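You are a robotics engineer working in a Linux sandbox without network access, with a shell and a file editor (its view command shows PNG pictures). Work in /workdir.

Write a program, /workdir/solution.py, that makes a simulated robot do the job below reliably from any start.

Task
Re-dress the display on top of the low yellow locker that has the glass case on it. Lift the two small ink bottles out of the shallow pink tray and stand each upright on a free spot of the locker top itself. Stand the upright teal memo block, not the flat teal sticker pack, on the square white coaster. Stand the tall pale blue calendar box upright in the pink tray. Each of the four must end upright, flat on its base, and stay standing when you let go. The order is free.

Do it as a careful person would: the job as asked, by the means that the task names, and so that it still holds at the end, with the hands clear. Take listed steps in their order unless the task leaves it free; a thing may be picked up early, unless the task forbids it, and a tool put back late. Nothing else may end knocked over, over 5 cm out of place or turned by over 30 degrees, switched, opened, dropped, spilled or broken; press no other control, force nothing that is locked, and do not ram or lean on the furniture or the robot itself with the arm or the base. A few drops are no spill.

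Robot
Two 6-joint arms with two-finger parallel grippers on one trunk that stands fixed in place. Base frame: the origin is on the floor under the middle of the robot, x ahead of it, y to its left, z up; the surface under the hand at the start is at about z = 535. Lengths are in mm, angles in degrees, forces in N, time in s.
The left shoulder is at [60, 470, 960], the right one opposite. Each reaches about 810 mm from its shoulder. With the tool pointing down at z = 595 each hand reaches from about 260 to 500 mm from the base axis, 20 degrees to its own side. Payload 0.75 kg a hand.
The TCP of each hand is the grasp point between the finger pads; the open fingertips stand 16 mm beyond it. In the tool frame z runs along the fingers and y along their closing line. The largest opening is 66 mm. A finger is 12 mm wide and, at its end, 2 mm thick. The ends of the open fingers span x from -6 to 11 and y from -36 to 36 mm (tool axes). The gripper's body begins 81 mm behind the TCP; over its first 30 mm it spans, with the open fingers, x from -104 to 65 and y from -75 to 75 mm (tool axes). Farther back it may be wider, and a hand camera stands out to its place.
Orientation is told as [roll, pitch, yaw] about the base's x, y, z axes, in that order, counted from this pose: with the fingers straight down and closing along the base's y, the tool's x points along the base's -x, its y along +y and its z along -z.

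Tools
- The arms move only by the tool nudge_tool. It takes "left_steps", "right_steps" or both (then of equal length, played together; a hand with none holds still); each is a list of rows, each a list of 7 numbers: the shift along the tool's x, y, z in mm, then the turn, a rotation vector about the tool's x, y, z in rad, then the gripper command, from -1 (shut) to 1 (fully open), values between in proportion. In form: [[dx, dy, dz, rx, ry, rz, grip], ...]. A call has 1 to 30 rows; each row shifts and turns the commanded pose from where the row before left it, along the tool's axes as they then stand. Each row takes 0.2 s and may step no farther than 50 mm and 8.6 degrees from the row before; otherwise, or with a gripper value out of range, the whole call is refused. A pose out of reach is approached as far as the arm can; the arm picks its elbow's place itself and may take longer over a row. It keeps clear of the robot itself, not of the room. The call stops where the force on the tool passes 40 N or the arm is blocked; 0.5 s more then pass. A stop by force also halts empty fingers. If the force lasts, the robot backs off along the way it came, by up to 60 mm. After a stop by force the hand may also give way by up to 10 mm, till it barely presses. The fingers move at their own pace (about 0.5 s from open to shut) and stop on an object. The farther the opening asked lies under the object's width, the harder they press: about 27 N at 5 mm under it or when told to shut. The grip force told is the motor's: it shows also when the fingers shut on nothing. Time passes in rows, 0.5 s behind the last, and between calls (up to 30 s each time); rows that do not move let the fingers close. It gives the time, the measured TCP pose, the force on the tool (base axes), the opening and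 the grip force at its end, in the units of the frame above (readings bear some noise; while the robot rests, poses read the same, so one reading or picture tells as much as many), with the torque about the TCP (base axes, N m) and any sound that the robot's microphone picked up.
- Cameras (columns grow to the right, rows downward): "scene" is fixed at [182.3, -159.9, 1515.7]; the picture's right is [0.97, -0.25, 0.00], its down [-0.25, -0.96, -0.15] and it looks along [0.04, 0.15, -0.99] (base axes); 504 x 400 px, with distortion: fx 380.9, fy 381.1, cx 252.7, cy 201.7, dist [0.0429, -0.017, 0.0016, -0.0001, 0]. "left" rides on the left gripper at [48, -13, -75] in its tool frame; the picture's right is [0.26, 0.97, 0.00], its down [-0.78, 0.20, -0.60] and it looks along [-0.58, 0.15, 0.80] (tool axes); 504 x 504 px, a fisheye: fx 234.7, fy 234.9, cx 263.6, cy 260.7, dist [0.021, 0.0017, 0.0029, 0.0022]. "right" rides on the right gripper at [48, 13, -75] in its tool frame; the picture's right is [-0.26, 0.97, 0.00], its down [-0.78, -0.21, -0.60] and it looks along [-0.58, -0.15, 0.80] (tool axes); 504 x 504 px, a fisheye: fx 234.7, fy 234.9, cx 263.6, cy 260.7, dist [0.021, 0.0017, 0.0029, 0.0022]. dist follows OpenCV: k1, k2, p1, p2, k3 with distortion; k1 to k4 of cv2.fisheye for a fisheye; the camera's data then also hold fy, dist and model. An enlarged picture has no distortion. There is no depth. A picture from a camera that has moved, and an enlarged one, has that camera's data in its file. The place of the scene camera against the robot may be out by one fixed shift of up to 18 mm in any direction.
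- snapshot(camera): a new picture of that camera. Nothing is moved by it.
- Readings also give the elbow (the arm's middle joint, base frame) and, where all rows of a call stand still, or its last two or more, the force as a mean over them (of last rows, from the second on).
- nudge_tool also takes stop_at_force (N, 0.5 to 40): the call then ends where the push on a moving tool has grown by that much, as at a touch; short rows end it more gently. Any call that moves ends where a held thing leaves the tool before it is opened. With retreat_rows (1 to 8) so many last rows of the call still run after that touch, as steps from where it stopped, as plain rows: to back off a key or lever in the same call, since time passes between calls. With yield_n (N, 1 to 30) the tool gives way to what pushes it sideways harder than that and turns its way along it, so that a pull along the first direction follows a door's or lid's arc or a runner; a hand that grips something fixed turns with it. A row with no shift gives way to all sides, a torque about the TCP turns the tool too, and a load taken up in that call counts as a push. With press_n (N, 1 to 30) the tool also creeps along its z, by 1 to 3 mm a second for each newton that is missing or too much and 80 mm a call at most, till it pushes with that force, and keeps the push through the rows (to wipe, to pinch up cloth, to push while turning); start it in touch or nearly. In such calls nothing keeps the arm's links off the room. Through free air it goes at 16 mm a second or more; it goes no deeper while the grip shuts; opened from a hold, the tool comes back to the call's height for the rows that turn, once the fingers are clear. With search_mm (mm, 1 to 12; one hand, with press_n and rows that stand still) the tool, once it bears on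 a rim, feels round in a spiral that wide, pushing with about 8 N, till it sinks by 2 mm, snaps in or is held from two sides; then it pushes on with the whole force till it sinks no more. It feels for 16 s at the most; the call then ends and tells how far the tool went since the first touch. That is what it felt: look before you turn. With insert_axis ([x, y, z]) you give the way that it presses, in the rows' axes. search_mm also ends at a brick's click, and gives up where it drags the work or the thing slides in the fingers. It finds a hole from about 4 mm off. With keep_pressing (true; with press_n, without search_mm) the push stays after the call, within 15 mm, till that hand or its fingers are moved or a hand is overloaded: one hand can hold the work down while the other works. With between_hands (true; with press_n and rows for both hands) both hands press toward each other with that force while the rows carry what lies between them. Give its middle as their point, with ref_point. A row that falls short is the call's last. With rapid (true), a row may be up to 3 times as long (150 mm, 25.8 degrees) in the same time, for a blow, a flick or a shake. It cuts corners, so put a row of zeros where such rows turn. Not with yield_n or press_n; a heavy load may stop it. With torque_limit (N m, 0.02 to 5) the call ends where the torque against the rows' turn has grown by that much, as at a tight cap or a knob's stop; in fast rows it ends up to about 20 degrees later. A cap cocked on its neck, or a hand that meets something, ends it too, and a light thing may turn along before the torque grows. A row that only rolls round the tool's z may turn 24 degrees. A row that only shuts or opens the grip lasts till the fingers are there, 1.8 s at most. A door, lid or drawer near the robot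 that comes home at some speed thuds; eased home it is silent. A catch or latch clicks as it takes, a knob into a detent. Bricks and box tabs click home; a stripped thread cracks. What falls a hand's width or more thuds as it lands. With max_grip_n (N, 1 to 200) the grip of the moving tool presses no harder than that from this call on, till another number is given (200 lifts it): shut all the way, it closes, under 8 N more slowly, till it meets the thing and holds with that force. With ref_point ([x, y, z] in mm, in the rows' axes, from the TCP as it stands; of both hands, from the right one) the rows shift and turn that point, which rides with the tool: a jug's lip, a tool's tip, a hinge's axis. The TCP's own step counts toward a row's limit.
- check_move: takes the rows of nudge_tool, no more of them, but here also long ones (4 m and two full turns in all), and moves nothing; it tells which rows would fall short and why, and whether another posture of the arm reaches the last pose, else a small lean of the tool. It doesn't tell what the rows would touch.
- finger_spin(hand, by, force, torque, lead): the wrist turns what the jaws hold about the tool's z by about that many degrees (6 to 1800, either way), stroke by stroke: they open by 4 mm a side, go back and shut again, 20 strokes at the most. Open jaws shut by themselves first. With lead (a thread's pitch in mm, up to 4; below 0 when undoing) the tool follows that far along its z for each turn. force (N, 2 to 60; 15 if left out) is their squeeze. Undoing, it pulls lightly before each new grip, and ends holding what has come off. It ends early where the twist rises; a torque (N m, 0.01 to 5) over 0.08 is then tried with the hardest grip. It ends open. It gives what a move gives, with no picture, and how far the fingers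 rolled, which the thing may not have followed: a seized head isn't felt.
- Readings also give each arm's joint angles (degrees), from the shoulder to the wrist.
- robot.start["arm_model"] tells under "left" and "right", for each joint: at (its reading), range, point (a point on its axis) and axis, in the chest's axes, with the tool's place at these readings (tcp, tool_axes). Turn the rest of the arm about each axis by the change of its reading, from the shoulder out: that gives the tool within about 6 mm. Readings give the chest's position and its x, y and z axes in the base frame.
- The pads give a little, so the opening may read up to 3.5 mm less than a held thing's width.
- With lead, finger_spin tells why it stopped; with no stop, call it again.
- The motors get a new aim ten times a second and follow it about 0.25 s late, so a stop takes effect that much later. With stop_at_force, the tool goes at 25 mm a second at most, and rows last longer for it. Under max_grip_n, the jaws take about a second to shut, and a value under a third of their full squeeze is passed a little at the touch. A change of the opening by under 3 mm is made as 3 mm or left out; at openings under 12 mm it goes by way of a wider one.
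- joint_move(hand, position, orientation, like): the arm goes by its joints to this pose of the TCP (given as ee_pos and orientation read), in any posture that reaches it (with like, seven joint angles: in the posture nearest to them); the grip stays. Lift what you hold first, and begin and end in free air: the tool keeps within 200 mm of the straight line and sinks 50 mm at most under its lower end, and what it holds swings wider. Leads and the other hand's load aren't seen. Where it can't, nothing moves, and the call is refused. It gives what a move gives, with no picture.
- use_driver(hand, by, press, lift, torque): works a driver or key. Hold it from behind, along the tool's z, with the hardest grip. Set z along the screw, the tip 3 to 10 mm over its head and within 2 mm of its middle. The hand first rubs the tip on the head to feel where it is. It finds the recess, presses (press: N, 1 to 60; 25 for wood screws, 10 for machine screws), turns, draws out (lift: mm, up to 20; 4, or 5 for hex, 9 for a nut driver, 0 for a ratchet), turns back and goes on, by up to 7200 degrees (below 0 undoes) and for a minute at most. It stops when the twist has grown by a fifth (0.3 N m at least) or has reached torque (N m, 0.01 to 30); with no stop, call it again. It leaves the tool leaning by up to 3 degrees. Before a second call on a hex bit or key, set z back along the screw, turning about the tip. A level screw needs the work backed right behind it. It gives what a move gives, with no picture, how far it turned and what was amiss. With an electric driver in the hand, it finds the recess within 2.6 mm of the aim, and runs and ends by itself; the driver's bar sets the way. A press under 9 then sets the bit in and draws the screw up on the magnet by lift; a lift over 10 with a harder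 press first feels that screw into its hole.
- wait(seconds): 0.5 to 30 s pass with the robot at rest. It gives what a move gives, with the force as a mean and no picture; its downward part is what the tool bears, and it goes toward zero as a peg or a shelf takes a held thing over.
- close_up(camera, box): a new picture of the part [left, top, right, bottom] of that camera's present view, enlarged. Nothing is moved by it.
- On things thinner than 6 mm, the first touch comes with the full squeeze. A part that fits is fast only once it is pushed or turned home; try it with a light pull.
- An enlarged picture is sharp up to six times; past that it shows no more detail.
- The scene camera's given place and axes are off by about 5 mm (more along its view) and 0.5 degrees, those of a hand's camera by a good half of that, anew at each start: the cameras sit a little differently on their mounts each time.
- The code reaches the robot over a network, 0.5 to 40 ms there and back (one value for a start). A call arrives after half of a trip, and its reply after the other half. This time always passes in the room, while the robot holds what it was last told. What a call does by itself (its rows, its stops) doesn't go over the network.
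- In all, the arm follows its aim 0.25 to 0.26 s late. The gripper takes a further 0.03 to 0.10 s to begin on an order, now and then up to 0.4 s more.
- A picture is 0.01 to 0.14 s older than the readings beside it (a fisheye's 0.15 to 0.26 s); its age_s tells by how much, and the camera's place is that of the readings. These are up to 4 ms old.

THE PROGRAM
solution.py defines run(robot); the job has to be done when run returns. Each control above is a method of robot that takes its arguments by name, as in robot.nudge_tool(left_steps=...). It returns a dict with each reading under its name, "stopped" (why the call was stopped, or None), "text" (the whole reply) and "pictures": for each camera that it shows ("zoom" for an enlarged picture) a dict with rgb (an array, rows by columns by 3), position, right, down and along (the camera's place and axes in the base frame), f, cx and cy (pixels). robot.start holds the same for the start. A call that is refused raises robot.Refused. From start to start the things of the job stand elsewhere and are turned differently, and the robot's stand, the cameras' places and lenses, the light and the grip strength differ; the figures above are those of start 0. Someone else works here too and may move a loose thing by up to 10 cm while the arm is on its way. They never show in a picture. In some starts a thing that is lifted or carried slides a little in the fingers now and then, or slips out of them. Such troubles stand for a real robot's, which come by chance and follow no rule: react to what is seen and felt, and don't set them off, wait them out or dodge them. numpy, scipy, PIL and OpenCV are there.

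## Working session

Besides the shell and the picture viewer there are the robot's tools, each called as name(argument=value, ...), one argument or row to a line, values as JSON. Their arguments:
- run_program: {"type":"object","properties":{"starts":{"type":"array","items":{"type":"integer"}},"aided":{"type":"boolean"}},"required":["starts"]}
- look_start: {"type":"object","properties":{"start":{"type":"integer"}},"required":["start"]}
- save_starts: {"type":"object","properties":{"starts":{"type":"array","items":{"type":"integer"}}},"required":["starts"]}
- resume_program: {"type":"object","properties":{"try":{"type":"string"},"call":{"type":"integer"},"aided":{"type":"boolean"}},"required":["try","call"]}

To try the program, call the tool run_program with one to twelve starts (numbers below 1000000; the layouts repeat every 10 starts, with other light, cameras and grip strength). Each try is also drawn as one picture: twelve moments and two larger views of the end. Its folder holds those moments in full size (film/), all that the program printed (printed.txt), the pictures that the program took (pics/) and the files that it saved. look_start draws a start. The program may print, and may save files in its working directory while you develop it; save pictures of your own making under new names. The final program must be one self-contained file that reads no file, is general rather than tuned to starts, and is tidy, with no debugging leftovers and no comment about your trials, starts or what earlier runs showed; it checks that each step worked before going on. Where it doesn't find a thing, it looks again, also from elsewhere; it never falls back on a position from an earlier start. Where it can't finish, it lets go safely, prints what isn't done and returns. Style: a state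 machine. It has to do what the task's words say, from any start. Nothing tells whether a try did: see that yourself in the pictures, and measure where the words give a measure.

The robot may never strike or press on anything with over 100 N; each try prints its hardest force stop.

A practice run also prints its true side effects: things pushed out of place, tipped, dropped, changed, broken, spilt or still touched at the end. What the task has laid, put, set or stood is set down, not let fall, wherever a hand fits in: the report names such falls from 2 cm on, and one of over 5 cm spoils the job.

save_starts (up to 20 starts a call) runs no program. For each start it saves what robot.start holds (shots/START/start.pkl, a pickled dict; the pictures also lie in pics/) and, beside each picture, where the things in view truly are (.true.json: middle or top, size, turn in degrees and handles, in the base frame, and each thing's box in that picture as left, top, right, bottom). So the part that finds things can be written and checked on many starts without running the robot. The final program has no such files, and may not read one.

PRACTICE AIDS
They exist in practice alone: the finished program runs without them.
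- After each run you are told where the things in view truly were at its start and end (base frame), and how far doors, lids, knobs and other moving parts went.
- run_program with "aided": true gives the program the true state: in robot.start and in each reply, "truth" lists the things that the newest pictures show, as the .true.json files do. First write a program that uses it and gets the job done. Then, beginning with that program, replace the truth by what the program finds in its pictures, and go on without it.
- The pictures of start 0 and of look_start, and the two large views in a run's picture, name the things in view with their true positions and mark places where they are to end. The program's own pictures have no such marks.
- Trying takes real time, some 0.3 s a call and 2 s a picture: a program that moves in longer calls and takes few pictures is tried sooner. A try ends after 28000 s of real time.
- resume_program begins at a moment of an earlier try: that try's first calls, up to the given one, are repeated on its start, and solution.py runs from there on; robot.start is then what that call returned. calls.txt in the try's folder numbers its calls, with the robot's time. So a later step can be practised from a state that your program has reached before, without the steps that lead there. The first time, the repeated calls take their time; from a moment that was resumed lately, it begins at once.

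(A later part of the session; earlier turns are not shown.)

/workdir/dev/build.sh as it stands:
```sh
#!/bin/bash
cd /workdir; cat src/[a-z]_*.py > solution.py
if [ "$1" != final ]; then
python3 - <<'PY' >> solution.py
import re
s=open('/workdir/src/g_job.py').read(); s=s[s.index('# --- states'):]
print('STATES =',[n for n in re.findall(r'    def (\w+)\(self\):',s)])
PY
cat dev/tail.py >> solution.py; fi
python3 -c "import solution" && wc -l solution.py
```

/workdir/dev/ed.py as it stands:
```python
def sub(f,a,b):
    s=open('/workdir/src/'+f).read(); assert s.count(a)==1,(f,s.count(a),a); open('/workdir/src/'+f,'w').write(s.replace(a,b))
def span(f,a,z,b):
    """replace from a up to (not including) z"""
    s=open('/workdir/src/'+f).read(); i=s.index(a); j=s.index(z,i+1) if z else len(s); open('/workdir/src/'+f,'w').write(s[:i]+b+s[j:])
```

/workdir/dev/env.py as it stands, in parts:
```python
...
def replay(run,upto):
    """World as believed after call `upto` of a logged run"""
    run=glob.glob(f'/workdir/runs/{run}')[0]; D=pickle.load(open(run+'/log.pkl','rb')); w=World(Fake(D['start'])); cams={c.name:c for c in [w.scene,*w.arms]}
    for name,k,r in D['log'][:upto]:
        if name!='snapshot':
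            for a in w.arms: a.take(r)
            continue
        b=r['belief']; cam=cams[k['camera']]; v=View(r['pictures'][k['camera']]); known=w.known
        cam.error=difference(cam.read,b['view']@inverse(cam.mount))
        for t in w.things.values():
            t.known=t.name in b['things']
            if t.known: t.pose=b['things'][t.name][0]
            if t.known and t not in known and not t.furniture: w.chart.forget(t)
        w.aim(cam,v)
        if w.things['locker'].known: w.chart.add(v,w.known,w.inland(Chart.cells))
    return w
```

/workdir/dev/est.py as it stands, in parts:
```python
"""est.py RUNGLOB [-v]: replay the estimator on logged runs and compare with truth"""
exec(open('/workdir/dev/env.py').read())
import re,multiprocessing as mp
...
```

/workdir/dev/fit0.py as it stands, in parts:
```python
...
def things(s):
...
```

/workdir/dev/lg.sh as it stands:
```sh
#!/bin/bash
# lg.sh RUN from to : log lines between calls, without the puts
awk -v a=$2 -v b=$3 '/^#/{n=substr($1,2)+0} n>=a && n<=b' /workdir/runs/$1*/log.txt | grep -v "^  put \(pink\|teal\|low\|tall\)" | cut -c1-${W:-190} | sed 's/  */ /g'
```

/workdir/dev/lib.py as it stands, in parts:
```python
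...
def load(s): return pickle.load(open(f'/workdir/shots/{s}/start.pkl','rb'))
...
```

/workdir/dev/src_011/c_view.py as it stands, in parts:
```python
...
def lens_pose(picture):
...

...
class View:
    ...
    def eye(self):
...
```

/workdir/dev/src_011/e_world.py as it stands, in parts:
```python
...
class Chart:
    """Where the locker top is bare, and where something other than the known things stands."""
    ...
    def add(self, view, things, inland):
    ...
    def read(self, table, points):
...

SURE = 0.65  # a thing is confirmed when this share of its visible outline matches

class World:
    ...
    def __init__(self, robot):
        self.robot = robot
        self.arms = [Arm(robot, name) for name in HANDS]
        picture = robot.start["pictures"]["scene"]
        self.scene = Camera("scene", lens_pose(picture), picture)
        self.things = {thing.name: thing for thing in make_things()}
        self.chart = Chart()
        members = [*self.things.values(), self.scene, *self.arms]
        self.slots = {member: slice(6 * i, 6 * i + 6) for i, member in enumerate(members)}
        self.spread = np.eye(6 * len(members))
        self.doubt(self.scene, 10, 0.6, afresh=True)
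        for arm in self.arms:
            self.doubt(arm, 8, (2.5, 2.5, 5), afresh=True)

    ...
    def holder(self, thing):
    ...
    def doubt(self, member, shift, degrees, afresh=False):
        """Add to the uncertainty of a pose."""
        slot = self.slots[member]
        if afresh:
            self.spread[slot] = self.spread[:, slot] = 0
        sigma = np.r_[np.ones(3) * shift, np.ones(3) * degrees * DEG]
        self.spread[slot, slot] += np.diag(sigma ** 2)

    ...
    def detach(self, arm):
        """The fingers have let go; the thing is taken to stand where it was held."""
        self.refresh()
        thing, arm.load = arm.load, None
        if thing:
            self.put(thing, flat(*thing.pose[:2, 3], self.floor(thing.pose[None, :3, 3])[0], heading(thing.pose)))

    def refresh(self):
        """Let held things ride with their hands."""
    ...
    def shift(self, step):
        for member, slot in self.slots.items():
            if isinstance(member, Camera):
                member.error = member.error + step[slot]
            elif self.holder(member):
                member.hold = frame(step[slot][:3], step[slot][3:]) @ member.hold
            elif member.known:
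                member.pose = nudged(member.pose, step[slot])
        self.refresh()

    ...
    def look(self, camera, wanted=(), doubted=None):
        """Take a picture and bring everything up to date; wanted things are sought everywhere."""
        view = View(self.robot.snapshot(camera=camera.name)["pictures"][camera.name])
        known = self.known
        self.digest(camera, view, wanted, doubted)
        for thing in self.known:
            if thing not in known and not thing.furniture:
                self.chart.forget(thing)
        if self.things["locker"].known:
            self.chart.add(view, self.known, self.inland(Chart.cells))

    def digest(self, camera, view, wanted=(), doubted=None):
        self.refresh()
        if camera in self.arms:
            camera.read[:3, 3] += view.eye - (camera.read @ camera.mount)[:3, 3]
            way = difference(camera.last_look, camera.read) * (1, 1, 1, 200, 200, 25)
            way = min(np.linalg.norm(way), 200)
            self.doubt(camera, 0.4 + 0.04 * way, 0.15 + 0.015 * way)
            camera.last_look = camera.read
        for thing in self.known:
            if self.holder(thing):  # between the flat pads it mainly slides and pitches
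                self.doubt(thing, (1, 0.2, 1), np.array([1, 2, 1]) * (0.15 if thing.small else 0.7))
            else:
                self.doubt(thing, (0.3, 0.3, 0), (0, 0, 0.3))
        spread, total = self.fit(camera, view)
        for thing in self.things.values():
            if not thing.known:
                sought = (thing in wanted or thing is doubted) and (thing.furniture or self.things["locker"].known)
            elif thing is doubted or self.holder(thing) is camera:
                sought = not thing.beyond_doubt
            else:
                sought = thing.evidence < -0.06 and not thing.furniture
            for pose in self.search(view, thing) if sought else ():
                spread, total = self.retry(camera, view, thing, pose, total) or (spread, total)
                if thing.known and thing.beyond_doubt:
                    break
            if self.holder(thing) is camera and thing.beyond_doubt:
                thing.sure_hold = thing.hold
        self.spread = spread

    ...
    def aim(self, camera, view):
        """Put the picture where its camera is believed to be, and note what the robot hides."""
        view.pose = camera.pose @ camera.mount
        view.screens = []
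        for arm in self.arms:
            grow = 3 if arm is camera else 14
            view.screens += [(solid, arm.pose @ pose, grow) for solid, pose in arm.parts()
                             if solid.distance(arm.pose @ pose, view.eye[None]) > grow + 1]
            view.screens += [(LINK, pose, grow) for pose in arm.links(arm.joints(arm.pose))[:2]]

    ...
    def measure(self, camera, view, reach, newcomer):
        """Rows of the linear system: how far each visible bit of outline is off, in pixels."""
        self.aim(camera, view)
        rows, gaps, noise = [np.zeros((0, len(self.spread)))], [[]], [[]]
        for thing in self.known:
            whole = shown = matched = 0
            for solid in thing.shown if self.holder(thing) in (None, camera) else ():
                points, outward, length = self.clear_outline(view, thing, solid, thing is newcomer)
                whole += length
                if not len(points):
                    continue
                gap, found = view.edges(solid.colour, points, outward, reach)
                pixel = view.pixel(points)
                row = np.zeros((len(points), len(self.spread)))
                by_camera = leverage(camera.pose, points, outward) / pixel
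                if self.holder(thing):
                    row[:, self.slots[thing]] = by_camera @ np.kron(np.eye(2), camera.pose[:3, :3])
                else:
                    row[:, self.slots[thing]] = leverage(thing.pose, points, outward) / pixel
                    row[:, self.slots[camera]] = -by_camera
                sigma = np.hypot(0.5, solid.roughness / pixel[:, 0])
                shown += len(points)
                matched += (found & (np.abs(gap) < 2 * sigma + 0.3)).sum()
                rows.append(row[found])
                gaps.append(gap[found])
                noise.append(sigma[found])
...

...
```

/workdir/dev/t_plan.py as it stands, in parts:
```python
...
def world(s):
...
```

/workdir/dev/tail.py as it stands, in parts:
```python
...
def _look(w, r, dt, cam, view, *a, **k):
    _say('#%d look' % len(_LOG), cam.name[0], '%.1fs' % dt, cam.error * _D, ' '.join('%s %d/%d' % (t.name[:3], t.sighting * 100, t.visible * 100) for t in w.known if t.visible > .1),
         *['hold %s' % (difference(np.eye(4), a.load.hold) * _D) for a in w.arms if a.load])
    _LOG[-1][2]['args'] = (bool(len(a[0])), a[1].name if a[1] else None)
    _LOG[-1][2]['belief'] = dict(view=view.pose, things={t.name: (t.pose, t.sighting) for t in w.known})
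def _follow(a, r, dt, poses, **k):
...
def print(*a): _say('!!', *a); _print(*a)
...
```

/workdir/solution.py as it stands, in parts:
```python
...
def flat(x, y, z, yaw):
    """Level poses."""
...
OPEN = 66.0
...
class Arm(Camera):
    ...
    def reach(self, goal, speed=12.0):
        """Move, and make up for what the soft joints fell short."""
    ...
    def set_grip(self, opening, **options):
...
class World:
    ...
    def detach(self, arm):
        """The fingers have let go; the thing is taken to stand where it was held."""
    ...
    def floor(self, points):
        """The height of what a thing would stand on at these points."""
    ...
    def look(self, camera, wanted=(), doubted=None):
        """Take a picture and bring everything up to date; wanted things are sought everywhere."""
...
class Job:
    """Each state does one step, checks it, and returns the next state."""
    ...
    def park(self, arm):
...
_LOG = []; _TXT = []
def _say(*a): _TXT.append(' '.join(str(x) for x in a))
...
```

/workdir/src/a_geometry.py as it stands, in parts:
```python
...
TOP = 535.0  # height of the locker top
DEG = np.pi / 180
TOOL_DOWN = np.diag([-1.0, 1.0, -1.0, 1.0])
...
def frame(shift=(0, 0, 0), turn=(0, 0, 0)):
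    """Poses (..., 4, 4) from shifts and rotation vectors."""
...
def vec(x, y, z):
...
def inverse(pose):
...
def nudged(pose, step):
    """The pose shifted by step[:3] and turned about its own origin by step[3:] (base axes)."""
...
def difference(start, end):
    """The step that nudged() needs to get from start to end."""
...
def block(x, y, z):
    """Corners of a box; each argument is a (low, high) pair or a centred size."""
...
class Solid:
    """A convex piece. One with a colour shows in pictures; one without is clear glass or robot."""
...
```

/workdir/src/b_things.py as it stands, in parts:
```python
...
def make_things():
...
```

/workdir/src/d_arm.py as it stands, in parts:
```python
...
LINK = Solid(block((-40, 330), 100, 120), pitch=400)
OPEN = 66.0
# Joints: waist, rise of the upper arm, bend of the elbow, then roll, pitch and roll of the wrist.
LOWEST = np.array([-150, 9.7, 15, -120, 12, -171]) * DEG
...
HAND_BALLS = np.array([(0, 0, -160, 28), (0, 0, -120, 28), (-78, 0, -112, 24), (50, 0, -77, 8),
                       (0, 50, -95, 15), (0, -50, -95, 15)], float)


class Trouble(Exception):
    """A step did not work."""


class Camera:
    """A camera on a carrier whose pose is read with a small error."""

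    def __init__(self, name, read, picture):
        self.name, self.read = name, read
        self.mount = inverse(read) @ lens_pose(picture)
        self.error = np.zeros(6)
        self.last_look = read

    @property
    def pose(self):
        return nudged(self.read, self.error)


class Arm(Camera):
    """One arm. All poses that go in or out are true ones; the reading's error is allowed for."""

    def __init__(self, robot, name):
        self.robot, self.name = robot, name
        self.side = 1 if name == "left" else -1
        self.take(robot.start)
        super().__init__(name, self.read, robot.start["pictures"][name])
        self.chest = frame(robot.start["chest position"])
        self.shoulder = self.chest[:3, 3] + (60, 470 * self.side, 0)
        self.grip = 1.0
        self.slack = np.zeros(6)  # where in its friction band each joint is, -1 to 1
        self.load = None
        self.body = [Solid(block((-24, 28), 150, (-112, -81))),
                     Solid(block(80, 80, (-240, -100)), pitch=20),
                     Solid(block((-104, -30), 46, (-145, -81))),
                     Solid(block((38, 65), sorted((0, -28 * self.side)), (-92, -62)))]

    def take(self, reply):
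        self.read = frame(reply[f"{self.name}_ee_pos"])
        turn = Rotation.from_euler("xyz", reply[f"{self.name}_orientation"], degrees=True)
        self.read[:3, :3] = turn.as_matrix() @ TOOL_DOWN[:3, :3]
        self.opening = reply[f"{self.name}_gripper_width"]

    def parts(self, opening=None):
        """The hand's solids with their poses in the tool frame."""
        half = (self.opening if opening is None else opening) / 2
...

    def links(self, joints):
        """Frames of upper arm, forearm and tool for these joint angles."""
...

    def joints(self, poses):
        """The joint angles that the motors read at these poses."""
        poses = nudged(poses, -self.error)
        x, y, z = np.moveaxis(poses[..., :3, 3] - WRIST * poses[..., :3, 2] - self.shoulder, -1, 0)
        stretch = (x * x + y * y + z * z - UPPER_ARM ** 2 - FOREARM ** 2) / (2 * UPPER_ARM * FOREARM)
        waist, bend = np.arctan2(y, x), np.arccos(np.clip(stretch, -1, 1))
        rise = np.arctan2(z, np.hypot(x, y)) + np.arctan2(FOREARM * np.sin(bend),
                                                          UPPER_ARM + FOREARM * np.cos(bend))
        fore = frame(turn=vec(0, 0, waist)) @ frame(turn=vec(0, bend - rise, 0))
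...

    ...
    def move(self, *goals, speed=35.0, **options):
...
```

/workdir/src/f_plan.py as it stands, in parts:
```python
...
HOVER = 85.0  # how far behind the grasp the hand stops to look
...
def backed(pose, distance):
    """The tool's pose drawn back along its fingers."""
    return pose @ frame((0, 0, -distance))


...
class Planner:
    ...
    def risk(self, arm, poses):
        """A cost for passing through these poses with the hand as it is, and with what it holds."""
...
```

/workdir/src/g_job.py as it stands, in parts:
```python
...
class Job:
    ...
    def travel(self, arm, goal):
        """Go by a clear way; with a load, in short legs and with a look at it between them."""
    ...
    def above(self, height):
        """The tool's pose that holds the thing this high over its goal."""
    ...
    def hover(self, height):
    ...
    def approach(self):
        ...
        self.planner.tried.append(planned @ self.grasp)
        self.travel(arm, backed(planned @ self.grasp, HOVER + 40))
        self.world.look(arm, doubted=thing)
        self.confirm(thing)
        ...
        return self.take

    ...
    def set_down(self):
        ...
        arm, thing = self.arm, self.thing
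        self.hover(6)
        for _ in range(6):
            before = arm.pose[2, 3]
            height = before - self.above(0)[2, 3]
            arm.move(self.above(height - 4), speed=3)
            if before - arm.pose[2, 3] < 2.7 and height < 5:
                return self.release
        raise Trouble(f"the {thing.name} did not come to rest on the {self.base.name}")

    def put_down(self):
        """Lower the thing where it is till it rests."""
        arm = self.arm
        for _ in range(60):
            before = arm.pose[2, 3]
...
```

```bash
cd /workdir && export OMP_NUM_THREADS=1 OPENBLAS_NUM_THREADS=1 && cp -r src dev/src_012 && (time python3 dev/est.py '012_start*' ) 2>&1 | tail -16 && cat > /tmp/e2.py <<'EOF'
exec(open('/workdir/dev/ed.py').read())
A='d_arm.py'
sub(A,"(0, 50, -95, 15), (0, -50, -95, 15)], float)","(0, 63, -95, 15), (0, -63, -95, 15)], float)")
span(A,"class Camera:","    def parts(self",'''class Camera:
    """A camera on a carrier whose pose is read with a small error."""

    def __init__(self, name, read, picture):
        self.name, self.read = name, read
        self.mount = inverse(read) @ lens_pose(picture)
        self.error = np.zeros(6)
        self.influence = np.eye(6)  # how each part of the error moves the pose
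        self.pose = self.last_look = read

    def locate(self):
        self.pose = nudged(self.read, self.error)


class Arm(Camera):
    """One arm. All poses that go in or out are true ones; the reading's error is allowed for."""

    def __init__(self, robot, name):
        super().__init__(name, tool_pose(robot.start, name), robot.start["pictures"][name])
        self.robot = robot
        self.side = 1 if name == "left" else -1
        self.chest = frame(robot.start["chest position"])
        self.shoulder = self.chest[:3, 3] + (60, 470 * self.side, 0)
        self.error = np.zeros(18)  # six parts each: in base axes, at the joints, in tool axes
        self.grip = 1.0
        self.slack = np.zeros(6)  # where in its friction band each joint is, -1 to 1
        self.load = None
        self.body = [Solid(block((-24, 28), 150, (-112, -81))),
                     Solid(block(80, 80, (-240, -100)), pitch=20),
                     Solid(block((-104, -30), 46, (-145, -81))),
                     Solid(block((38, 65), sorted((0, -28 * self.side)), (-92, -62)))]
        self.take(robot.start)

    def take(self, reply):
        self.read, self.opening = tool_pose(reply, self.name), reply[f"{self.name}_gripper_width"]
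        self.locate()

    def locate(self):
        joints = self.solve(self.read) + self.error[6:12]
        tool, moved = self.links(joints)[2], self.links(joints + 1e-4 * np.eye(6))[2]
        self.pose = nudged(tool, self.error[:6]) @ frame(self.error[12:15], self.error[15:])
        self.influence = np.hstack([np.eye(6), difference(tool, moved).T / 1e-4,
                                    np.kron(np.eye(2), self.pose[:3, :3])])

''')
sub(A,'''    def joints(self, poses):
        """The joint angles that the motors read at these poses."""
        poses = nudged(poses, -self.error)
''','''    def joints(self, poses):
        """The joint angles that the motors read at these poses."""
        tools = poses @ inverse(frame(self.error[12:15], self.error[15:]))
        return self.solve(nudged(tools, -self.error[:6])) - self.error[6:12]

    def solve(self, poses):
        """The joint angles for which links() gives these poses of the tool."""
''')
sub(A,"class Trouble(Exception):",'''def tool_pose(reply, hand):
    turn = Rotation.from_euler("xyz", reply[f"{hand}_orientation"], degrees=True)
    return frame(reply[f"{hand}_ee_pos"], turn.as_rotvec()) @ TOOL_DOWN


class Trouble(Exception):''')
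sub(A,"OPEN = 66.0\n","RAIL_SHADOW = Solid(block((-400, -100), 2000, (-100, -61)), pitch=2000)  # hidden from a hand's own camera\nOPEN = 66.0\n")
W='e_world.py'
span(W,"        picture = robot.start[\"pictures\"][\"scene\"]","    @property\n    def known",'''        self.scene = Camera("scene", frame((350, -100, TOP)), robot.start["pictures"]["scene"])
        self.things = {thing.name: thing for thing in make_things()}
        self.chart = Chart()
        self.slots, size = {}, 0
        for member in [*self.things.values(), self.scene, *self.arms]:
            self.slots[member] = slice(size, size + (18 if member in self.arms else 6))
            size = self.slots[member].stop
        self.spread = np.eye(size)
        self.doubt(self.scene, (2, 2, 10), 0.6, afresh=True)
        shared = np.zeros((size, 2))  # the scene camera sets the frame, so both arms are off alike in it
        for arm in self.arms:
            self.spread[self.slots[arm], self.slots[arm]] = np.diag(ARM_DOUBT ** 2)
            shared[self.slots[arm]][:2] = 14 * np.eye(2)
        self.spread += shared @ shared.T

''')
sub(W,"SURE = 0.65","ARM_DOUBT = np.r_[3, 3, 3, np.array([0.4, 0.4, 0.6, 0.7, 0.5, 0.8, 2.4, 2.2, 2.4]) * DEG,\n                  2.5, 2.5, 2.5, np.array([0.4, 0.4, 0.4]) * DEG]\nSURE = 0.65")
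sub(W,"        slot = self.slots[member]\n        if afresh:","        slot = slice(self.slots[member].start, self.slots[member].start + 6)\n        if afresh:")
sub(W,"                member.error = member.error + step[slot]\n","                member.error = member.error + step[slot]\n                member.locate()\n")
span(W,"        self.refresh()\n        if camera in self.arms:","        for thing in self.known:\n            if self.holder(thing):  # between",'''        if camera in self.arms:
            camera.read[:3, 3] += view.eye - (camera.read @ camera.mount)[:3, 3]
            camera.locate()
            way = min(np.linalg.norm(difference(camera.last_look, camera.read) * (1, 1, 1, 200, 200, 100)), 200)
            self.doubt(camera, 0.3 + 0.01 * way, 0.1 + 0.003 * way)
            camera.last_look = camera.read
        self.refresh()
''')
sub(W,"row[:, self.slots[camera]] = -by_camera\n","row[:, self.slots[camera]] = -by_camera @ camera.influence\n")
sub(W,"        view.screens = []\n","        view.screens = [(RAIL_SHADOW, camera.pose, 3)] if camera in self.arms else []\n")
G='g_job.py'
span(G,"        self.hover(6)\n","        raise Trouble(f\"the {thing.name} did not come to rest",'''        self.hover(6)
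        stalls = 0
        for _ in range(6):
            before = arm.pose[2, 3]
            height = before - self.above(0)[2, 3]
            arm.move(self.above(height - 4), speed=3)
            if before - arm.pose[2, 3] < 2.7:
                stalls += 1
                if height < (5 if stalls == 1 else 8):
                    return self.release
                if stalls > 1:
                    break
''')
sub(G,"""        self.travel(arm, backed(planned @ self.grasp, HOVER + 40))
""","""        hovers = backed(planned @ self.grasp, HOVER + np.array([40, 20, 0]))
        self.travel(arm, hovers[np.argmin(self.planner.risk(arm, hovers) + (0, 4, 8))])
""")
sub('f_plan.py',"return pose @ frame((0, 0, -distance))","return pose @ frame(vec(0, 0, -distance))")
s=open('/workdir/dev/tail.py').read().replace("cam.error * _D","difference(cam.read, cam.pose) * _D").replace("dict(view=view.pose,","dict(view=view.pose, error=cam.error,"); open('/workdir/dev/tail.py','w').write(s)
s=open('/workdir/dev/env.py').read().replace("        cam.error=difference(cam.read,b['view']@inverse(cam.mount))\n","        cam.error=b['error'] if 'error' in b else np.r_[difference(cam.read,b['view']@inverse(cam.mount)),np.zeros(len(cam.error)-6)]; cam.locate()\n"); open('/workdir/dev/env.py','w').write(s)
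EOF
python3 /tmp/e2.py && (time python3 dev/est.py '012_start*' ) 2>&1 | tail -16
```

```text
mean look time 0.65
white free 74 xy [0.7 1.9 3.6] z [0.1 0.3 0.3] yaw [ 1.2  3.1 72.4] tilt [0.1 0.1 0.2] sight [58. 71. 84.] vis [43. 54. 70.]
white held 146 xy [ 1.7  4.7 16.1] z [0.6 2.1 5.1] yaw [0.5 1.8 9.7] tilt [0.8 4.1 9.7] sight [54. 67. 88.] vis [30. 43. 55.]
black free 59 xy [1.  2.  4.5] z [0.1 0.2 0.5] yaw [ 0.6  2.  88. ] tilt [0.  0.1 0.1] sight [40. 78. 87.] vis [27. 47. 61.]
black held 117 xy [ 1.4  3.3 11.4] z [0.5 1.7 7.2] yaw [0.6 1.3 2.2] tilt [0.6 2.8 4.9] sight [56. 82. 93.] vis [16. 29. 39.]
calen free 59 xy [1.2 2.6 3.1] z [0.3 0.4 1.3] yaw [0.5 0.8 1.3] tilt [0.2 0.4 0.8] sight [ 80.  93. 100.] vis [ 62.  88. 100.]
calen held 119 xy [1.  3.  6.9] z [0.6 2.7 6.7] yaw [0.4 1.  2.4] tilt [0.4 1.7 4.7] sight [ 58.  93. 100.] vis [33. 43. 60.]
memo free 71 xy [3.2 6.4 8.2] z [0.4 1.1 2.7] yaw [0.6 1.  1.2] tilt [0.2 0.8 1.8] sight [ 78.  89. 100.] vis [ 82.  95. 100.]
memo held 142 xy [1.8 5.2 7.8] z [1.1 2.5 5.5] yaw [0.4 1.  1.4] tilt [0.4 0.9 4.7] sight [ 81.  86. 100.] vis [41. 50. 62.]
45 bad

real	5m13.027s
user	8m57.811s
sys	0m27.284s
Still running in the background as job /tmp/bash_jobs.1000/fdc32572b65b (pid 5999).
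```

```bash
cd /workdir; ls /tmp/bash_jobs.1000/fdc32572b65b; cat /tmp/bash_jobs.1000/fdc32572b65b/rc 2>/dev/null; tail -16 /tmp/bash_jobs.1000/fdc32572b65b/stdout; tail -5 /tmp/bash_jobs.1000/fdc32572b65b/stderr; grep -c influence src/d_arm.py src/e_world.py; pgrep -af est.py | head
```

```text
pid
rc
stderr
stdout
waiter
0
user	8m57.811s
sys	0m27.284s
mean look time 0.66
white free 74 xy [0.7 1.7 3. ] z [0.1 0.3 0.3] yaw [ 1.   2.8 71.6] tilt [0.1 0.1 0.2] sight [55. 72. 85.] vis [45. 54. 71.]
white held 146 xy [1.3 2.9 4.8] z [0.4 1.3 2.3] yaw [ 0.3  1.5 10.1] tilt [0.7 4.3 9.3] sight [52. 67. 89.] vis [30. 43. 55.]
black free 59 xy [0.9 1.7 4.1] z [0.1 0.2 0.4] yaw [0.5 1.3 5.1] tilt [0.  0.1 0.1] sight [40. 78. 89.] vis [20. 45. 61.]
black held 117 xy [ 1.3  2.8 10.2] z [0.5 1.5 6.2] yaw [0.5 1.3 1.7] tilt [0.5 2.5 3.8] sight [53. 82. 94.] vis [16. 27. 39.]
calen free 59 xy [1.  2.4 2.9] z [0.3 0.4 1.1] yaw [0.5 0.8 1.4] tilt [0.1 0.4 0.8] sight [ 80.  93. 100.] vis [ 62.  88. 100.]
calen held 119 xy [0.9 2.  6.3] z [0.5 1.2 5.4] yaw [0.4 0.9 1.3] tilt [0.4 0.7 4.3] sight [ 39.  92. 100.] vis [33. 40. 60.]
memo free 71 xy [2.9 5.5 6.4] z [0.4 0.9 2.4] yaw [0.5 0.9 1.1] tilt [0.2 0.7 1.5] sight [ 78.  89. 100.] vis [ 80.  92. 100.]
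memo held 142 xy [1.6 4.1 7. ] z [0.9 2.3 6.4] yaw [0.4 0.9 1.4] tilt [0.4 0.9 2.8] sight [ 81.  91. 100.] vis [41. 50. 63.]
30 bad

real	5m15.511s
user	9m8.979s
sys	0m25.431s
src/d_arm.py:2
src/e_world.py:1
```

```bash
cd /workdir && export OMP_NUM_THREADS=1 OPENBLAS_NUM_THREADS=1 && cat > dev/bad.py <<'EOF'
import pickle,numpy as np
R=pickle.load(open('/workdir/dev/est.pkl','rb'))
def line(q): return '%s #%d %s %s%s e%s yaw %.0f tilt %.0f/%.0f sight %d/%d%s'%(q['run'][1:].replace('_start','s'),q['n'],q['state'],q['name'][:5],'*' if q['held'] else '',np.round(q['e']).astype(int),q['ey'],q['tilt'],q['ttilt'],100*q['s'],100*q['v'],' JUMP' if q['jump'] else '')
for q in R:
    if q['jump'] or (q['focus'] and q['cam']!='scene' and q['state'] not in('survey','finish') and (np.linalg.norm(q['e'])>7 or abs(q['ey'])>10 or abs(q['tilt']-q['ttilt'])>5 or q['s']<.5 or q['v']<.15)): print(line(q))
EOF
python3 dev/bad.py | head -40; W=150 dev/lg.sh 012_start17 20 36
```

```text
12s10 #18 approach white e[-3  3  0] yaw -89 tilt 0/0 sight 92/31 JUMP
12s10 #57 approach white e[ 1 -1  0] yaw 0 tilt 0/0 sight 78/84 JUMP
12s15 #33 lift white* e[ 2  0 -1] yaw -0 tilt 8/0 sight 76/47
12s15 #84 line_up black* e[  3 -10  -5] yaw 0 tilt 4/4 sight 91/27
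12s15 #86 try_again black* e[  3 -10  -4] yaw 0 tilt 4/4 sight 92/29
12s15 #89 set_down black* e[ 2 -9 -3] yaw 0 tilt 1/4 sight 93/36
12s15 #93 set_down black* e[ 2 -9 -3] yaw 0 tilt 0/4 sight 92/31
12s15 #212 carry calen* e[-6  0  5] yaw -1 tilt 4/1 sight 38/60
12s15 #214 try_again calen* e[-6  0  5] yaw -0 tilt 4/1 sight 38/60
12s15 #218 lift calen* e[-6  0  4] yaw -0 tilt 4/1 sight 38/60
12s17 #80 approach white e[-2  0  0] yaw -71 tilt 0/0 sight 90/47
12s17 #83 approach white e[-2  0  0] yaw -71 tilt 0/0 sight 100/45
12s17 #85 approach white e[-2  0  0] yaw -71 tilt 0/0 sight 95/47
12s17 #90 approach white e[-2  0  0] yaw -72 tilt 0/0 sight 55/45
12s17 #95 lift white* e[-1  0  0] yaw 10 tilt 0/0 sight 52/52
12s28 #27 set_down white* e[2 0 0] yaw 2 tilt 1/7 sight 100/57
12s30 #23 carry memo  e[-12   6   0] yaw 22 tilt 0/0 sight 85/35 JUMP
12s30 #37 approach memo  e[2 2 0] yaw 2 tilt 0/0 sight 70/100 JUMP
12s39 #55 release memo  e[-19  12   0] yaw 50 tilt 0/0 sight 82/42 JUMP
12s39 #69 carry white* e[ 0 -1  2] yaw -2 tilt 8/0 sight 86/34
12s39 #71 carry white* e[0 0 1] yaw -1 tilt 8/1 sight 75/36
12s39 #73 carry white* e[0 0 0] yaw -2 tilt 8/1 sight 95/54
12s39 #75 carry white* e[ 0 -2  0] yaw -1 tilt 7/2 sight 77/40
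12s39 #79 line_up white* e[ 0 -2 -1] yaw -1 tilt 1/10 sight 82/52
12s39 #84 line_up white* e[ 1 -3 -1] yaw -2 tilt 1/10 sight 100/47
12s39 #88 set_down white* e[ 1 -3 -1] yaw -1 tilt 1/9 sight 91/54
12s39 #137 approach memo  e[ 4 -2  0] yaw -0 tilt 0/0 sight 82/100 JUMP
12s5 #64 back_off black e[0 2 0] yaw 0 tilt 0/0 sight 40/45
12s5 #147 carry calen* e[0 1 0] yaw -1 tilt 1/1 sight 44/72
12s5 #149 carry calen* e[-3  2 -3] yaw -1 tilt 2/1 sight 47/76
#21 move r 61 [ 455.2 -206.1 689.6] err [-1. -0.6 0.2 -0.3 0.3 0. ] F [-7.6 -4.3 7.5] w 66.0
#22 look r 0.3s [ 3.9 -15.6 1.6 2.9 2. -9. ] loc 70/33 tra 86/100 coa 60/73 cal 69/26 whi 70/70 bla 96/68 low 100/38
#23 move r 11 [ 480. -207.2 616.5] err [-1.9 0.6 0.1 0.5 -0. 0.1] F [-7.4 -4.5 10. ] w 66.0
#24 move r 2 [ 480. -207.2 616.5] err [ 0.5 1. 0.1 0.4 -0.1 -0.3] F [-8.9 -7.7 8.1] w 66.0
#25 look r 0.3s [ 4.8 -15.7 1.6 2.4 1.8 -9.2] loc 68/25 tra 90/65 coa 67/73 whi 55/61 bla 100/43
#26 move r 2 [ 480. -207.2 616.5] err [-2. -2.3 -1.8 -0.7 0.1 -0.1] F [ 10.4 8.3 -13.5] w 66.0
#27 move r 2 [ 480. -207.2 616.5] err [-0.8 0.5 -0.8 -0. -0.1 0.2] F [-1.4 0.5 -7.2] w 66.0
#28 move r 2 [ 480. -207.2 616.5] err [ 0.6 0.1 -0.1 0. -0.2 -0.2] F [ 2.9 2.3 -7.9] w 66.0
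#29 look r 0.3s [ 4.7 -15.7 1.6 2.3 1.9 -9.2] loc 67/24 tra 90/65 coa 70/71 whi 53/59 bla 94/43
#30 move r 8 [ 495.1 -208. 570.9] err [-1.2 1.9 1.8 0.2 0.1 0.2] F [-9.4 -5.2 11.6] w 66.0
#31 move r 2 [ 495.1 -208. 570.9] err [ 0.1 0.8 -0.1 0.1 0.1 -0.1] F [-8.5 -6.1 10. ] w 66.0
 put black-capped bottle [ 495. -207.9 539. ] yaw 74 up 1.00 
 put black-capped bottle [ 495. -210. 539.] yaw 72 up 1.00 
 put black-capped bottle [ 495. -207. 539.] yaw 24 up 1.00 
 put black-capped bottle [ 495. -213. 539.] yaw 152 up 1.00 
#32 look r 2.6s [ 5.7 -17.7 6.4 3.7 4.5 -8.3] loc 86/21 tra 40/54 coa 15/84 cal 0/14 whi 12/56 bla 78/31
#33 move r 2 [ 495. -207.9 571. ] err [-0.2 -0.3 0.3 0.3 -0.4 0.1] F [2.3 0. 3.6] w 66.0
 put black-capped bottle [ 494.9 -207.8 539. ] yaw 74 up 1.00 
 put black-capped bottle [ 495. -213. 539.] yaw 160 up 1.00 
#34 look r 1.9s [ 5.7 -17.5 6.6 3.7 4.4 -8.5] loc 56/21 tra 48/54 coa 3/86 whi 20/54 bla 93/36
!! approach: the fingers could not be set round the black-capped bottle
== recover
== back_off
#36 move r 11 [ 468.2 -207.1 646.4] err [-0.5 -0.3 -1.2 -0.2 0.1 -0.3] F [ 8.9 5.1 -14. ] w 66.0
 put black-capped bottle [ 495.8 -206. 539. ] yaw 165 up 1.00 
 put black-capped bottle [ 495. -207. 539.] yaw 80 up 1.00 
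```

```bash
cd /workdir && export OMP_NUM_THREADS=1 OPENBLAS_NUM_THREADS=1 && cat dev/dbg.py | head -30; cat dev/show2.py | head -20; W=170 dev/lg.sh 012_start39 62 70 | grep -v move
```

```text
"""dbg.py run call...: print searches of the replay at these calls"""
src=open('/workdir/dev/est.py').read().split("if __name__")[0]; exec(src)
IM=[]; want=set(map(int,sys.argv[2:])); N=[0]; D6=np.array([1,1,1,57,57,57])
_look=World.look; _retry=World.retry; _search=World.search
def look(w,*a):
    import inspect; N[0]=inspect.stack()[1].frame.f_locals['n']
    if N[0]>max(want): sys.exit()
    _look(w,*a)
    if N[0] in want: print('#',N[0],*['hold %s %d/%d'%(difference(np.eye(4),inverse(x.load.hold))*D6,100*x.load.sighting,100*x.load.visible) for x in w.arms if x.load])
def search(w,v,t):
    if N[0] in want: print('  search',t.name,'%d/%d'%(100*t.sighting,100*t.visible),difference(np.eye(4),inverse(t.hold))*D6 if w.holder(t) else '')
    return _search(w,v,t)
def retry(w,c,v,t,p,tot):
    f=w.fit; res=[]
    def fit(*a):
        r=f(*a); res.append((t.sighting,t.visible,t.pose)); N[0] in want and t.size and IM.append(drawn(w,v,.87,gamma=.75)) ; sheet(IM[:6],3) if IM else 0; return r
    w.fit=fit; r=_retry(w,c,v,t,p,tot); del w.fit
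    sh=(lambda p:difference(np.eye(4),inverse(p)@c.pose)*D6) if w.holder(t) else lambda p:np.r_[p[:3,3],yawof(p),p[2,2]]
    if N[0] in want: print('   retry',sh(p),'->',sh(res[0][2]),'%d/%d'%(100*res[0][0],100*res[0][1]),r is not None)
    return r
World.look,World.search,World.retry=look,search,retry
one(glob.glob('/workdir/runs/'+sys.argv[1])[0])
"""show2.py run name call[:colour][@x,y,size] ...  overlays of replayed beliefs (est.pkl)"""
exec(open('/workdir/dev/env.py').read())
run=glob.glob(f'/workdir/runs/{sys.argv[1]}')[0]; D=pickle.load(open(run+'/log.pkl','rb')); T={t.name:t for t in make_things()}; ims=[]
R=[q for q in pickle.load(open('/workdir/dev/est.pkl','rb')) if q['run']==run.split('/')[-1]]
SZ=int(os.environ.get('SZ',440))
for a in sys.argv[2:]:
    a,_,crop=a.partition('@'); n,_,col=a.partition(':'); name,k,r=D['log'][int(n)-1]
    Q=[q for q in R if q['n']==int(n)]
    v=View(r['pictures'][k['camera']]); v.pose=Q[0]['view']
    x0,y0,sz=map(int,crop.split(',')) if crop else (0,0,504); f=SZ/sz
    src=np.uint8(255*v.colours[col][...,None].repeat(3,2)) if col else np.uint8(255*(v.rgb[:,:,::-1]/255)**.75)
    im=cv2.resize(src[y0:y0+sz,x0:x0+sz],None,fx=f,fy=f,interpolation=cv2.INTER_CUBIC)
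    for q in Q:
        for s in T[q['name']].shown:
            P,o,rim=s.outline(q['pose'],v.eye); u,w=v.project(P[rim])
            for p,z in zip(u,w):
                if abs(p)<1e4 and abs(z)<1e4: cv2.circle(im,(int((p-x0+.5)*f),int((z-y0+.5)*f)),1,(0,0,255) if q['s']>=.5 else (255,0,255),-1)
    cv2.putText(im,a,(5,18),0,.55,(0,255,0),1); ims.append(im)
sheet(ims,int(os.environ.get('COLS',3)))
 put white-capped bottle [387.4 -41.7 538.7] yaw 110 up 1.00 
#63 look r 1.2s [12.1 11.7 -4.4 -2.3 -1.3 1.8] loc 80/11 tra 100/32 coa 100/10 cal 100/28 whi 73/59 tal 100/19 low 100/33
== take
 put white-capped bottle [387.4 -41.5 538.7] yaw 110 up 1.00 
== lift
 put white-capped bottle [388. -43. 563.9] yaw 109 up 1.00 
 put white-capped bottle [359.9 -51.4 572.8] yaw 109 up 0.91 
 put white-capped bottle [369.9 -45.4 568.7] yaw 111 up 0.97 
#67 look r 2.1s [11.6 11.7 -4.4 -2.2 -1.2 1.9] tra 100/39 coa 100/28 whi 73/52 bla 100/15 low 100/25 hold [ 11.9 -1.4 28.9 -113.9 -114.4 24.5]
== carry
 route 0.0s cost 2 [387. -42. 595.] [ 342. -202. 595.]
 route 0.0s cost 1000
 route 0.0s cost 1000
 route 0.0s cost 1000
 route 0.0s cost 1000
 route 0.0s cost 1000
 route 0.0s cost 1000
 route 0.0s cost 1000
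 route 0.0s cost 2 [387. -42. 595.] [ 342. -202. 595.]
 put white-capped bottle [378.6 -82. 564.7] yaw 95 up 1.00 
 put white-capped bottle [380.9 -80.3 569.4] yaw 95 up 0.99 
#69 look r 2.1s [13.8 11.1 -3.7 -1.9 -1.5 1.8] tra 100/39 coa 100/39 cal 100/24 whi 87/36 bla 80/11 hold [ 8.1 -1.4 27.5 -118.8 -119.4 16.5]
 put white-capped bottle [ 370.7 -124. 568.3] yaw 79 up 0.99 
```

```bash
cd /workdir && export OMP_NUM_THREADS=1 OPENBLAS_NUM_THREADS=1 && python3 dev/show2.py 012_start39 67@150,140,200 69@150,140,200 88@150,140,200 && cp view/o.png /tmp/o1.png && python3 dev/show2.py 012_start15 212 "212:pale blue" 33@150,140,200 && cp view/o.png /tmp/o2.png && python3 -c "
import cv2,numpy as np
cv2.imwrite('/workdir/view/o.png',np.vstack([cv2.imread('/tmp/o1.png'),cv2.imread('/tmp/o2.png')]))"
```

```text
(no output)
```

View /workdir/view/o.png

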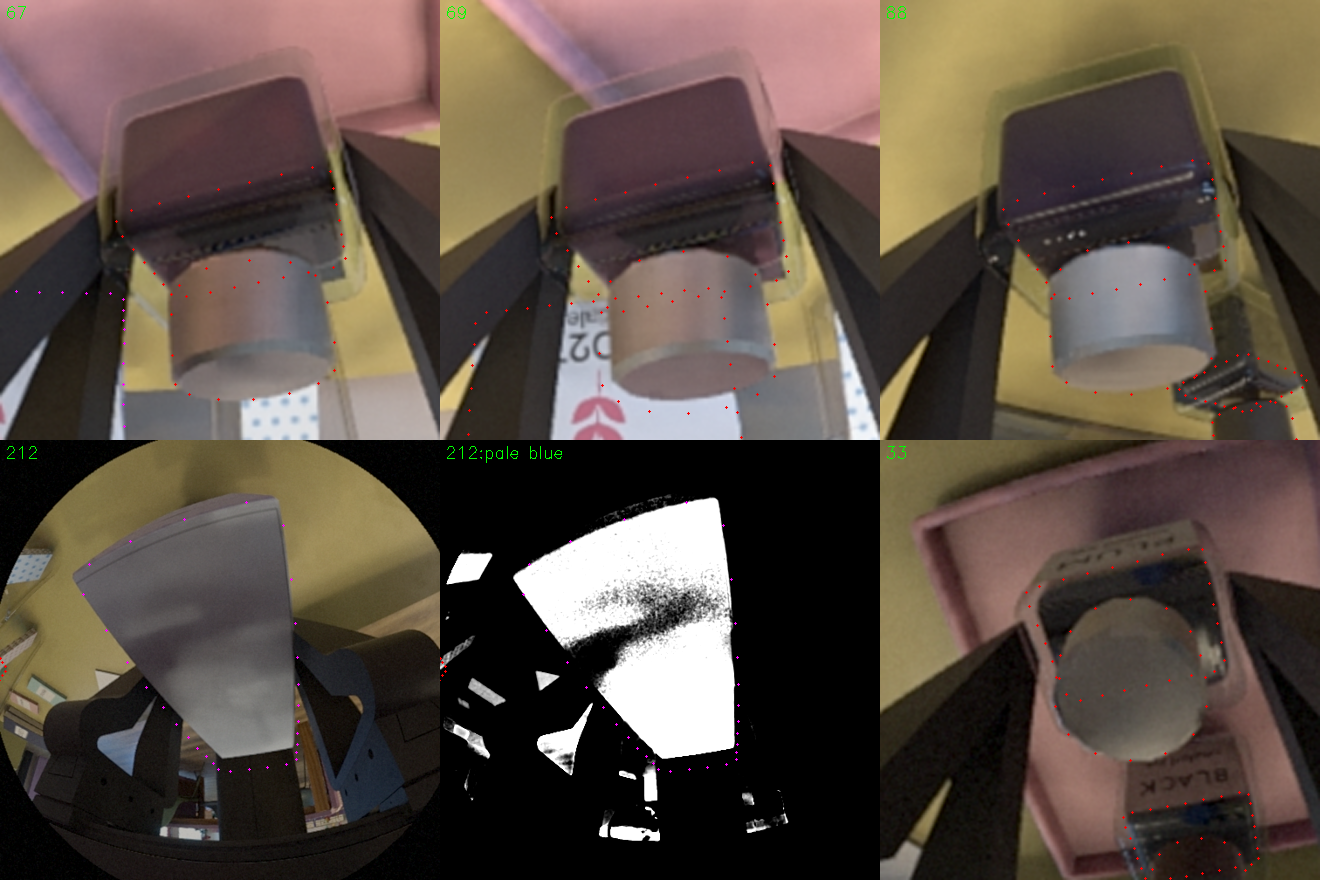

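```bash
cd /workdir && export OMP_NUM_THREADS=1 OPENBLAS_NUM_THREADS=1 && cat > /tmp/d.py <<'EOF'
import glob,pickle,numpy as np,collections
for run in sorted(glob.glob('/workdir/runs/01[012]_*')):
    D=pickle.load(open(run+'/log.pkl','rb')); P=collections.defaultdict(set)
    for i,(n,k,r) in enumerate([(0,0,D['start'])]+D['log']):
        for x in r.get('truth',[]):
            if 'centre' in x and x['name'] in('sticker pack','coaster','nib drying tray','display glass','guest book','prompt card deck'): P[x['name']].add(tuple(np.round(np.array(x['centre'][:2])/12).astype(int).tolist()))
    print(run[-11:],' '.join('%s%d'%(n[:3],len(v)) for n,v in sorted(P.items())),end=' ; ')
EOF
python3 /tmp/d.py | fold -w 220 | head -20; SZ=440 python3 dev/show.py 011_start10 35 37 39 41 43 45 2>&1 | tail -1; W=150 dev/lg.sh 011_start10 33 48 | grep -v move
```

```text
/010_start0 coa2 dis2 gue1 nib1 pro2 sti2 ; 010_start14 coa1 dis2 gue1 nib1 pro1 sti2 ; /010_start2 coa1 dis2 gue1 nib1 pro2 sti2 ; /010_start3 coa1 dis2 gue1 nib1 pro1 sti2 ; /010_start5 coa1 dis2 gue1 nib1 pro1 sti2 ; 
/010_start6 coa1 dis2 gue1 nib1 pro2 sti2 ; /010_start7 coa1 dis2 gue1 nib1 pro2 sti2 ; /010_start9 coa1 dis2 gue1 nib2 pro1 sti2 ; 011_start10 coa1 dis2 gue1 nib1 pro2 sti2 ; 011_start11 coa1 dis2 gue1 nib1 pro1 sti2 ; 
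011_start12 coa1 dis2 gue1 nib1 pro2 sti2 ; 011_start13 coa1 dis2 gue1 nib1 pro1 sti2 ; 011_start15 coa1 dis2 gue1 nib1 pro1 sti2 ; 011_start16 coa1 dis2 gue1 nib1 pro2 sti2 ; 011_start17 coa1 dis2 gue1 nib1 pro2 sti2 ; 
011_start18 coa1 dis2 gue1 nib1 pro2 sti2 ; 011_start28 coa1 dis2 gue1 nib1 pro2 sti2 ; /011_start3 coa1 dis2 gue1 nib1 pro1 sti2 ; /011_start5 coa1 dis2 gue1 nib1 pro2 sti2 ; /011_start9 coa1 dis2 gue1 nib1 pro1 sti2 ; 
012_start10 coa1 dis2 gue1 nib1 pro2 sti2 ; 012_start15 coa1 dis2 gue1 nib1 pro2 sti2 ; 012_start17 coa1 dis2 gue1 nib1 pro2 sti2 ; 012_start28 coa1 dis2 gue1 nib1 pro2 sti2 ; 012_start30 coa1 dis2 gue1 nib1 pro2 sti2 ; 
012_start31 coa1 dis2 gue1 nib1 pro1 sti2 ; 012_start32 coa1 dis2 gue1 nib1 pro2 sti2 ; 012_start33 coa1 dis2 gue1 nib1 pro1 sti2 ; 012_start34 coa1 dis2 gue1 nib1 pro1 sti2 ; 012_start36 coa1 dis2 gue1 nib1 pro2 sti2 ; 
012_start39 coa1 dis2 gue1 nib1 pro1 sti2 ; /012_start5 coa1 dis2 gue1 nib1 pro2 sti2 ; KeyError: 'camera'
 put white-capped bottle [ 441. -270. 535.] yaw 8 up 1.00 
#37 look r 5.1s [-5.9 12.5 0.5 1.1 -0.8 -6.5] loc 79/24 tra 72/60 mem 95/55 whi 100/68 bla 86/50 tea 63/42 pin 30/50 tal 93/80 low 100/77
== survey
 route 0.0s [ 440. -228. 850.] [ 300. -450. 850.]
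#40 look s 0.3s [ 0.8 -7.2 10.3 0.2 -0.2 -0. ] loc 91/60 tra 100/100 coa 100/100 mem 77/100 cal 100/100 whi 81/61 bla 90/68 tea 100/100 pin 76/100 ta
== choose
pick black-capped bottle 1.0s cost 12.7 right at [ 367.6 -180.7 539.1] tool z [-0.08, 0.3, -0.95] q [33.4 15.4 84. 43.8 24.8 62.3]
== approach
 route 0.0s [ 377. -218. 852.] [ 377. -218. 690.]
#42 look r 0.3s [-4.6 6. -1.9 0.2 0.4 -6.5] loc 64/16 tra 95/100 cal 79/48 whi 88/20 bla 92/56 low 100/22
#46 look r 0.3s [-3.6 5.7 -1.9 0.1 0.5 -6.6] tra 100/84 cal 72/44 whi 45/25 bla 88/42 low 100/13
```

```bash
cd /workdir && export OMP_NUM_THREADS=1 OPENBLAS_NUM_THREADS=1 && python3 - <<'EOF'
import pickle,numpy as np
D=pickle.load(open('/workdir/runs/011_start10/log.pkl','rb'))
for i,(n,k,r) in enumerate(D['log']):
    if n=='snapshot' and 34<i<150:
        b=r['belief']['things'].get('white-capped bottle'); 
        if i<48 or i%6==0: print(i+1,k['camera'][0],b and round(b[1],2),[ (x['centre'],x['yaw'],x['tilt'],x.get('box')) for x in r.get('truth',[]) if x['name']=='ink bottle' and x['tilt']>45])
EOF
SZ=440 python3 dev/show.py 011_start10 37 37@170,130,160 40@300,180,100
```

```text
37 r 1.0 [([448.0, -284.0, 552.0], -166.0, 90, None)]
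40 s 0.81 [([448.0, -284.0, 552.0], -166.0, 90, None)]
42 r 0.89 [([448.0, -284.0, 552.0], -166.0, 90, None)]
46 r 0.45 [([448.0, -284.0, 552.0], -166.0, 90, None)]
49 r 0.36 [([448.0, -284.0, 552.0], -166.0, 90, None)]
55 r 0.0 [([448.0, -284.0, 552.0], -166.0, 90, None)]
61 r 0.0 [([448.0, -284.0, 552.0], -166.0, 90, None)]
67 r 0.0 [([448.0, -284.0, 552.0], -166.0, 90, None)]
127 r 0.52 [([448.0, -284.0, 552.0], -166.0, 90, None)]
145 l 0.0 [([448.0, -284.0, 552.0], -166.0, 90, None)]
```

View /workdir/view/o.png

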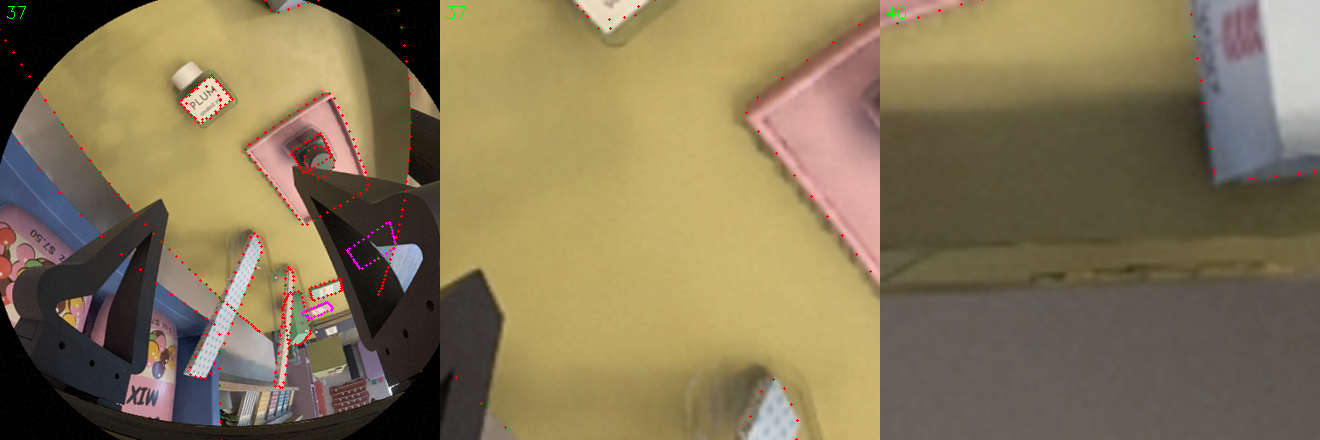

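```bash
cd /workdir && export OMP_NUM_THREADS=1 OPENBLAS_NUM_THREADS=1 && cat > dev/knock.py <<'EOF'

# ======================= practice harness: tip each bottle over once =======================
_release = Job.release; _knocked = set()
def release(self):
    arm, thing = self.arm, self.thing
    if not thing.small or thing.name in _knocked or not self.base.furniture or self.world.floor(thing.pose[None, :3, 3])[0] > TOP:
        return _release(self)
    _knocked.add(thing.name); _say('== KNOCK')
    arm.set_grip(OPEN); self.world.detach(arm); arm.move(backed(arm.pose, 70), speed=14); arm.set_grip(0)
    rng = np.random.default_rng(int(abs(self.world.robot.start['left_ee_pos'][0]) * 10) + len(_knocked))
    p = thing.pose[:3, 3]; dirs = np.array([thing.pose[:3, 0], -thing.pose[:3, 0], thing.pose[:3, 1], -thing.pose[:3, 1]])
    room = np.minimum(self.planner.room(thing, p + 50 * dirs), self.planner.room(thing, p - 25 * dirs, 20))
    d = dirs[np.argmax(np.minimum(room, 5) + rng.random(4) * 4 + (0, 0, 1, 1))]
    def at(s, z):
        T = arm.pose.copy(); T[:3, 3] = p + s * d + (0, 0, z) - 16 * T[:3, 2]; return T
    arm.move(at(-32, 75), at(-32, 45), speed=12); arm.reach(at(-32, 46)); arm.move(at(28, 44), speed=10); arm.move(at(10, 70), speed=12)
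    thing.dropped = True
    raise Trouble('knocked over for practice')
Job.release = release
if PHOTOS:
    _back_off = Job.back_off; _shot = set()
    def back_off(self):
        arm, thing = self.arm, self.thing
        if thing.dropped and thing.name not in _shot:
            _shot.add(thing.name); arm.move(backed(arm.pose, 80), speed=14); arm.set_grip(OPEN); self.world.look(arm)
            T = [x for x in _LOG[-1][2]['truth'] if x['name'] == 'ink bottle']; tr = [x for x in _LOG[-1][2]['truth'] if 'tray' in x['name']]
            c = thing.pose[:3, 3]; keep = thing.pose
            for dx, dy, z, turn in ((0, 0, 150, 0), (-40, 30, 110, 50), (0, -30, 200, -50), (-30, 0, 90, -10)):
                g = flat(min(c[0] + dx, 440), c[1] + dy, TOP + z, turn * DEG) @ TOOL_DOWN
                try: self.travel(arm, g)
                except Trouble: continue
                thing.known = False; self.world.look(arm); thing.known = True
            self.park(arm); thing.known = False; self.world.look(self.world.scene)
            thing.pose = None; self.attempts[thing.name] = 99
            if len(_shot) == 2: return None
            return self.choose
        return _back_off(self)
    Job.back_off = back_off
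EOF
dev/build.sh && echo "PHOTOS = True" >> solution.py && cat dev/knock.py >> solution.py && python3 -c "import solution"
```

```text
1664 solution.py
```

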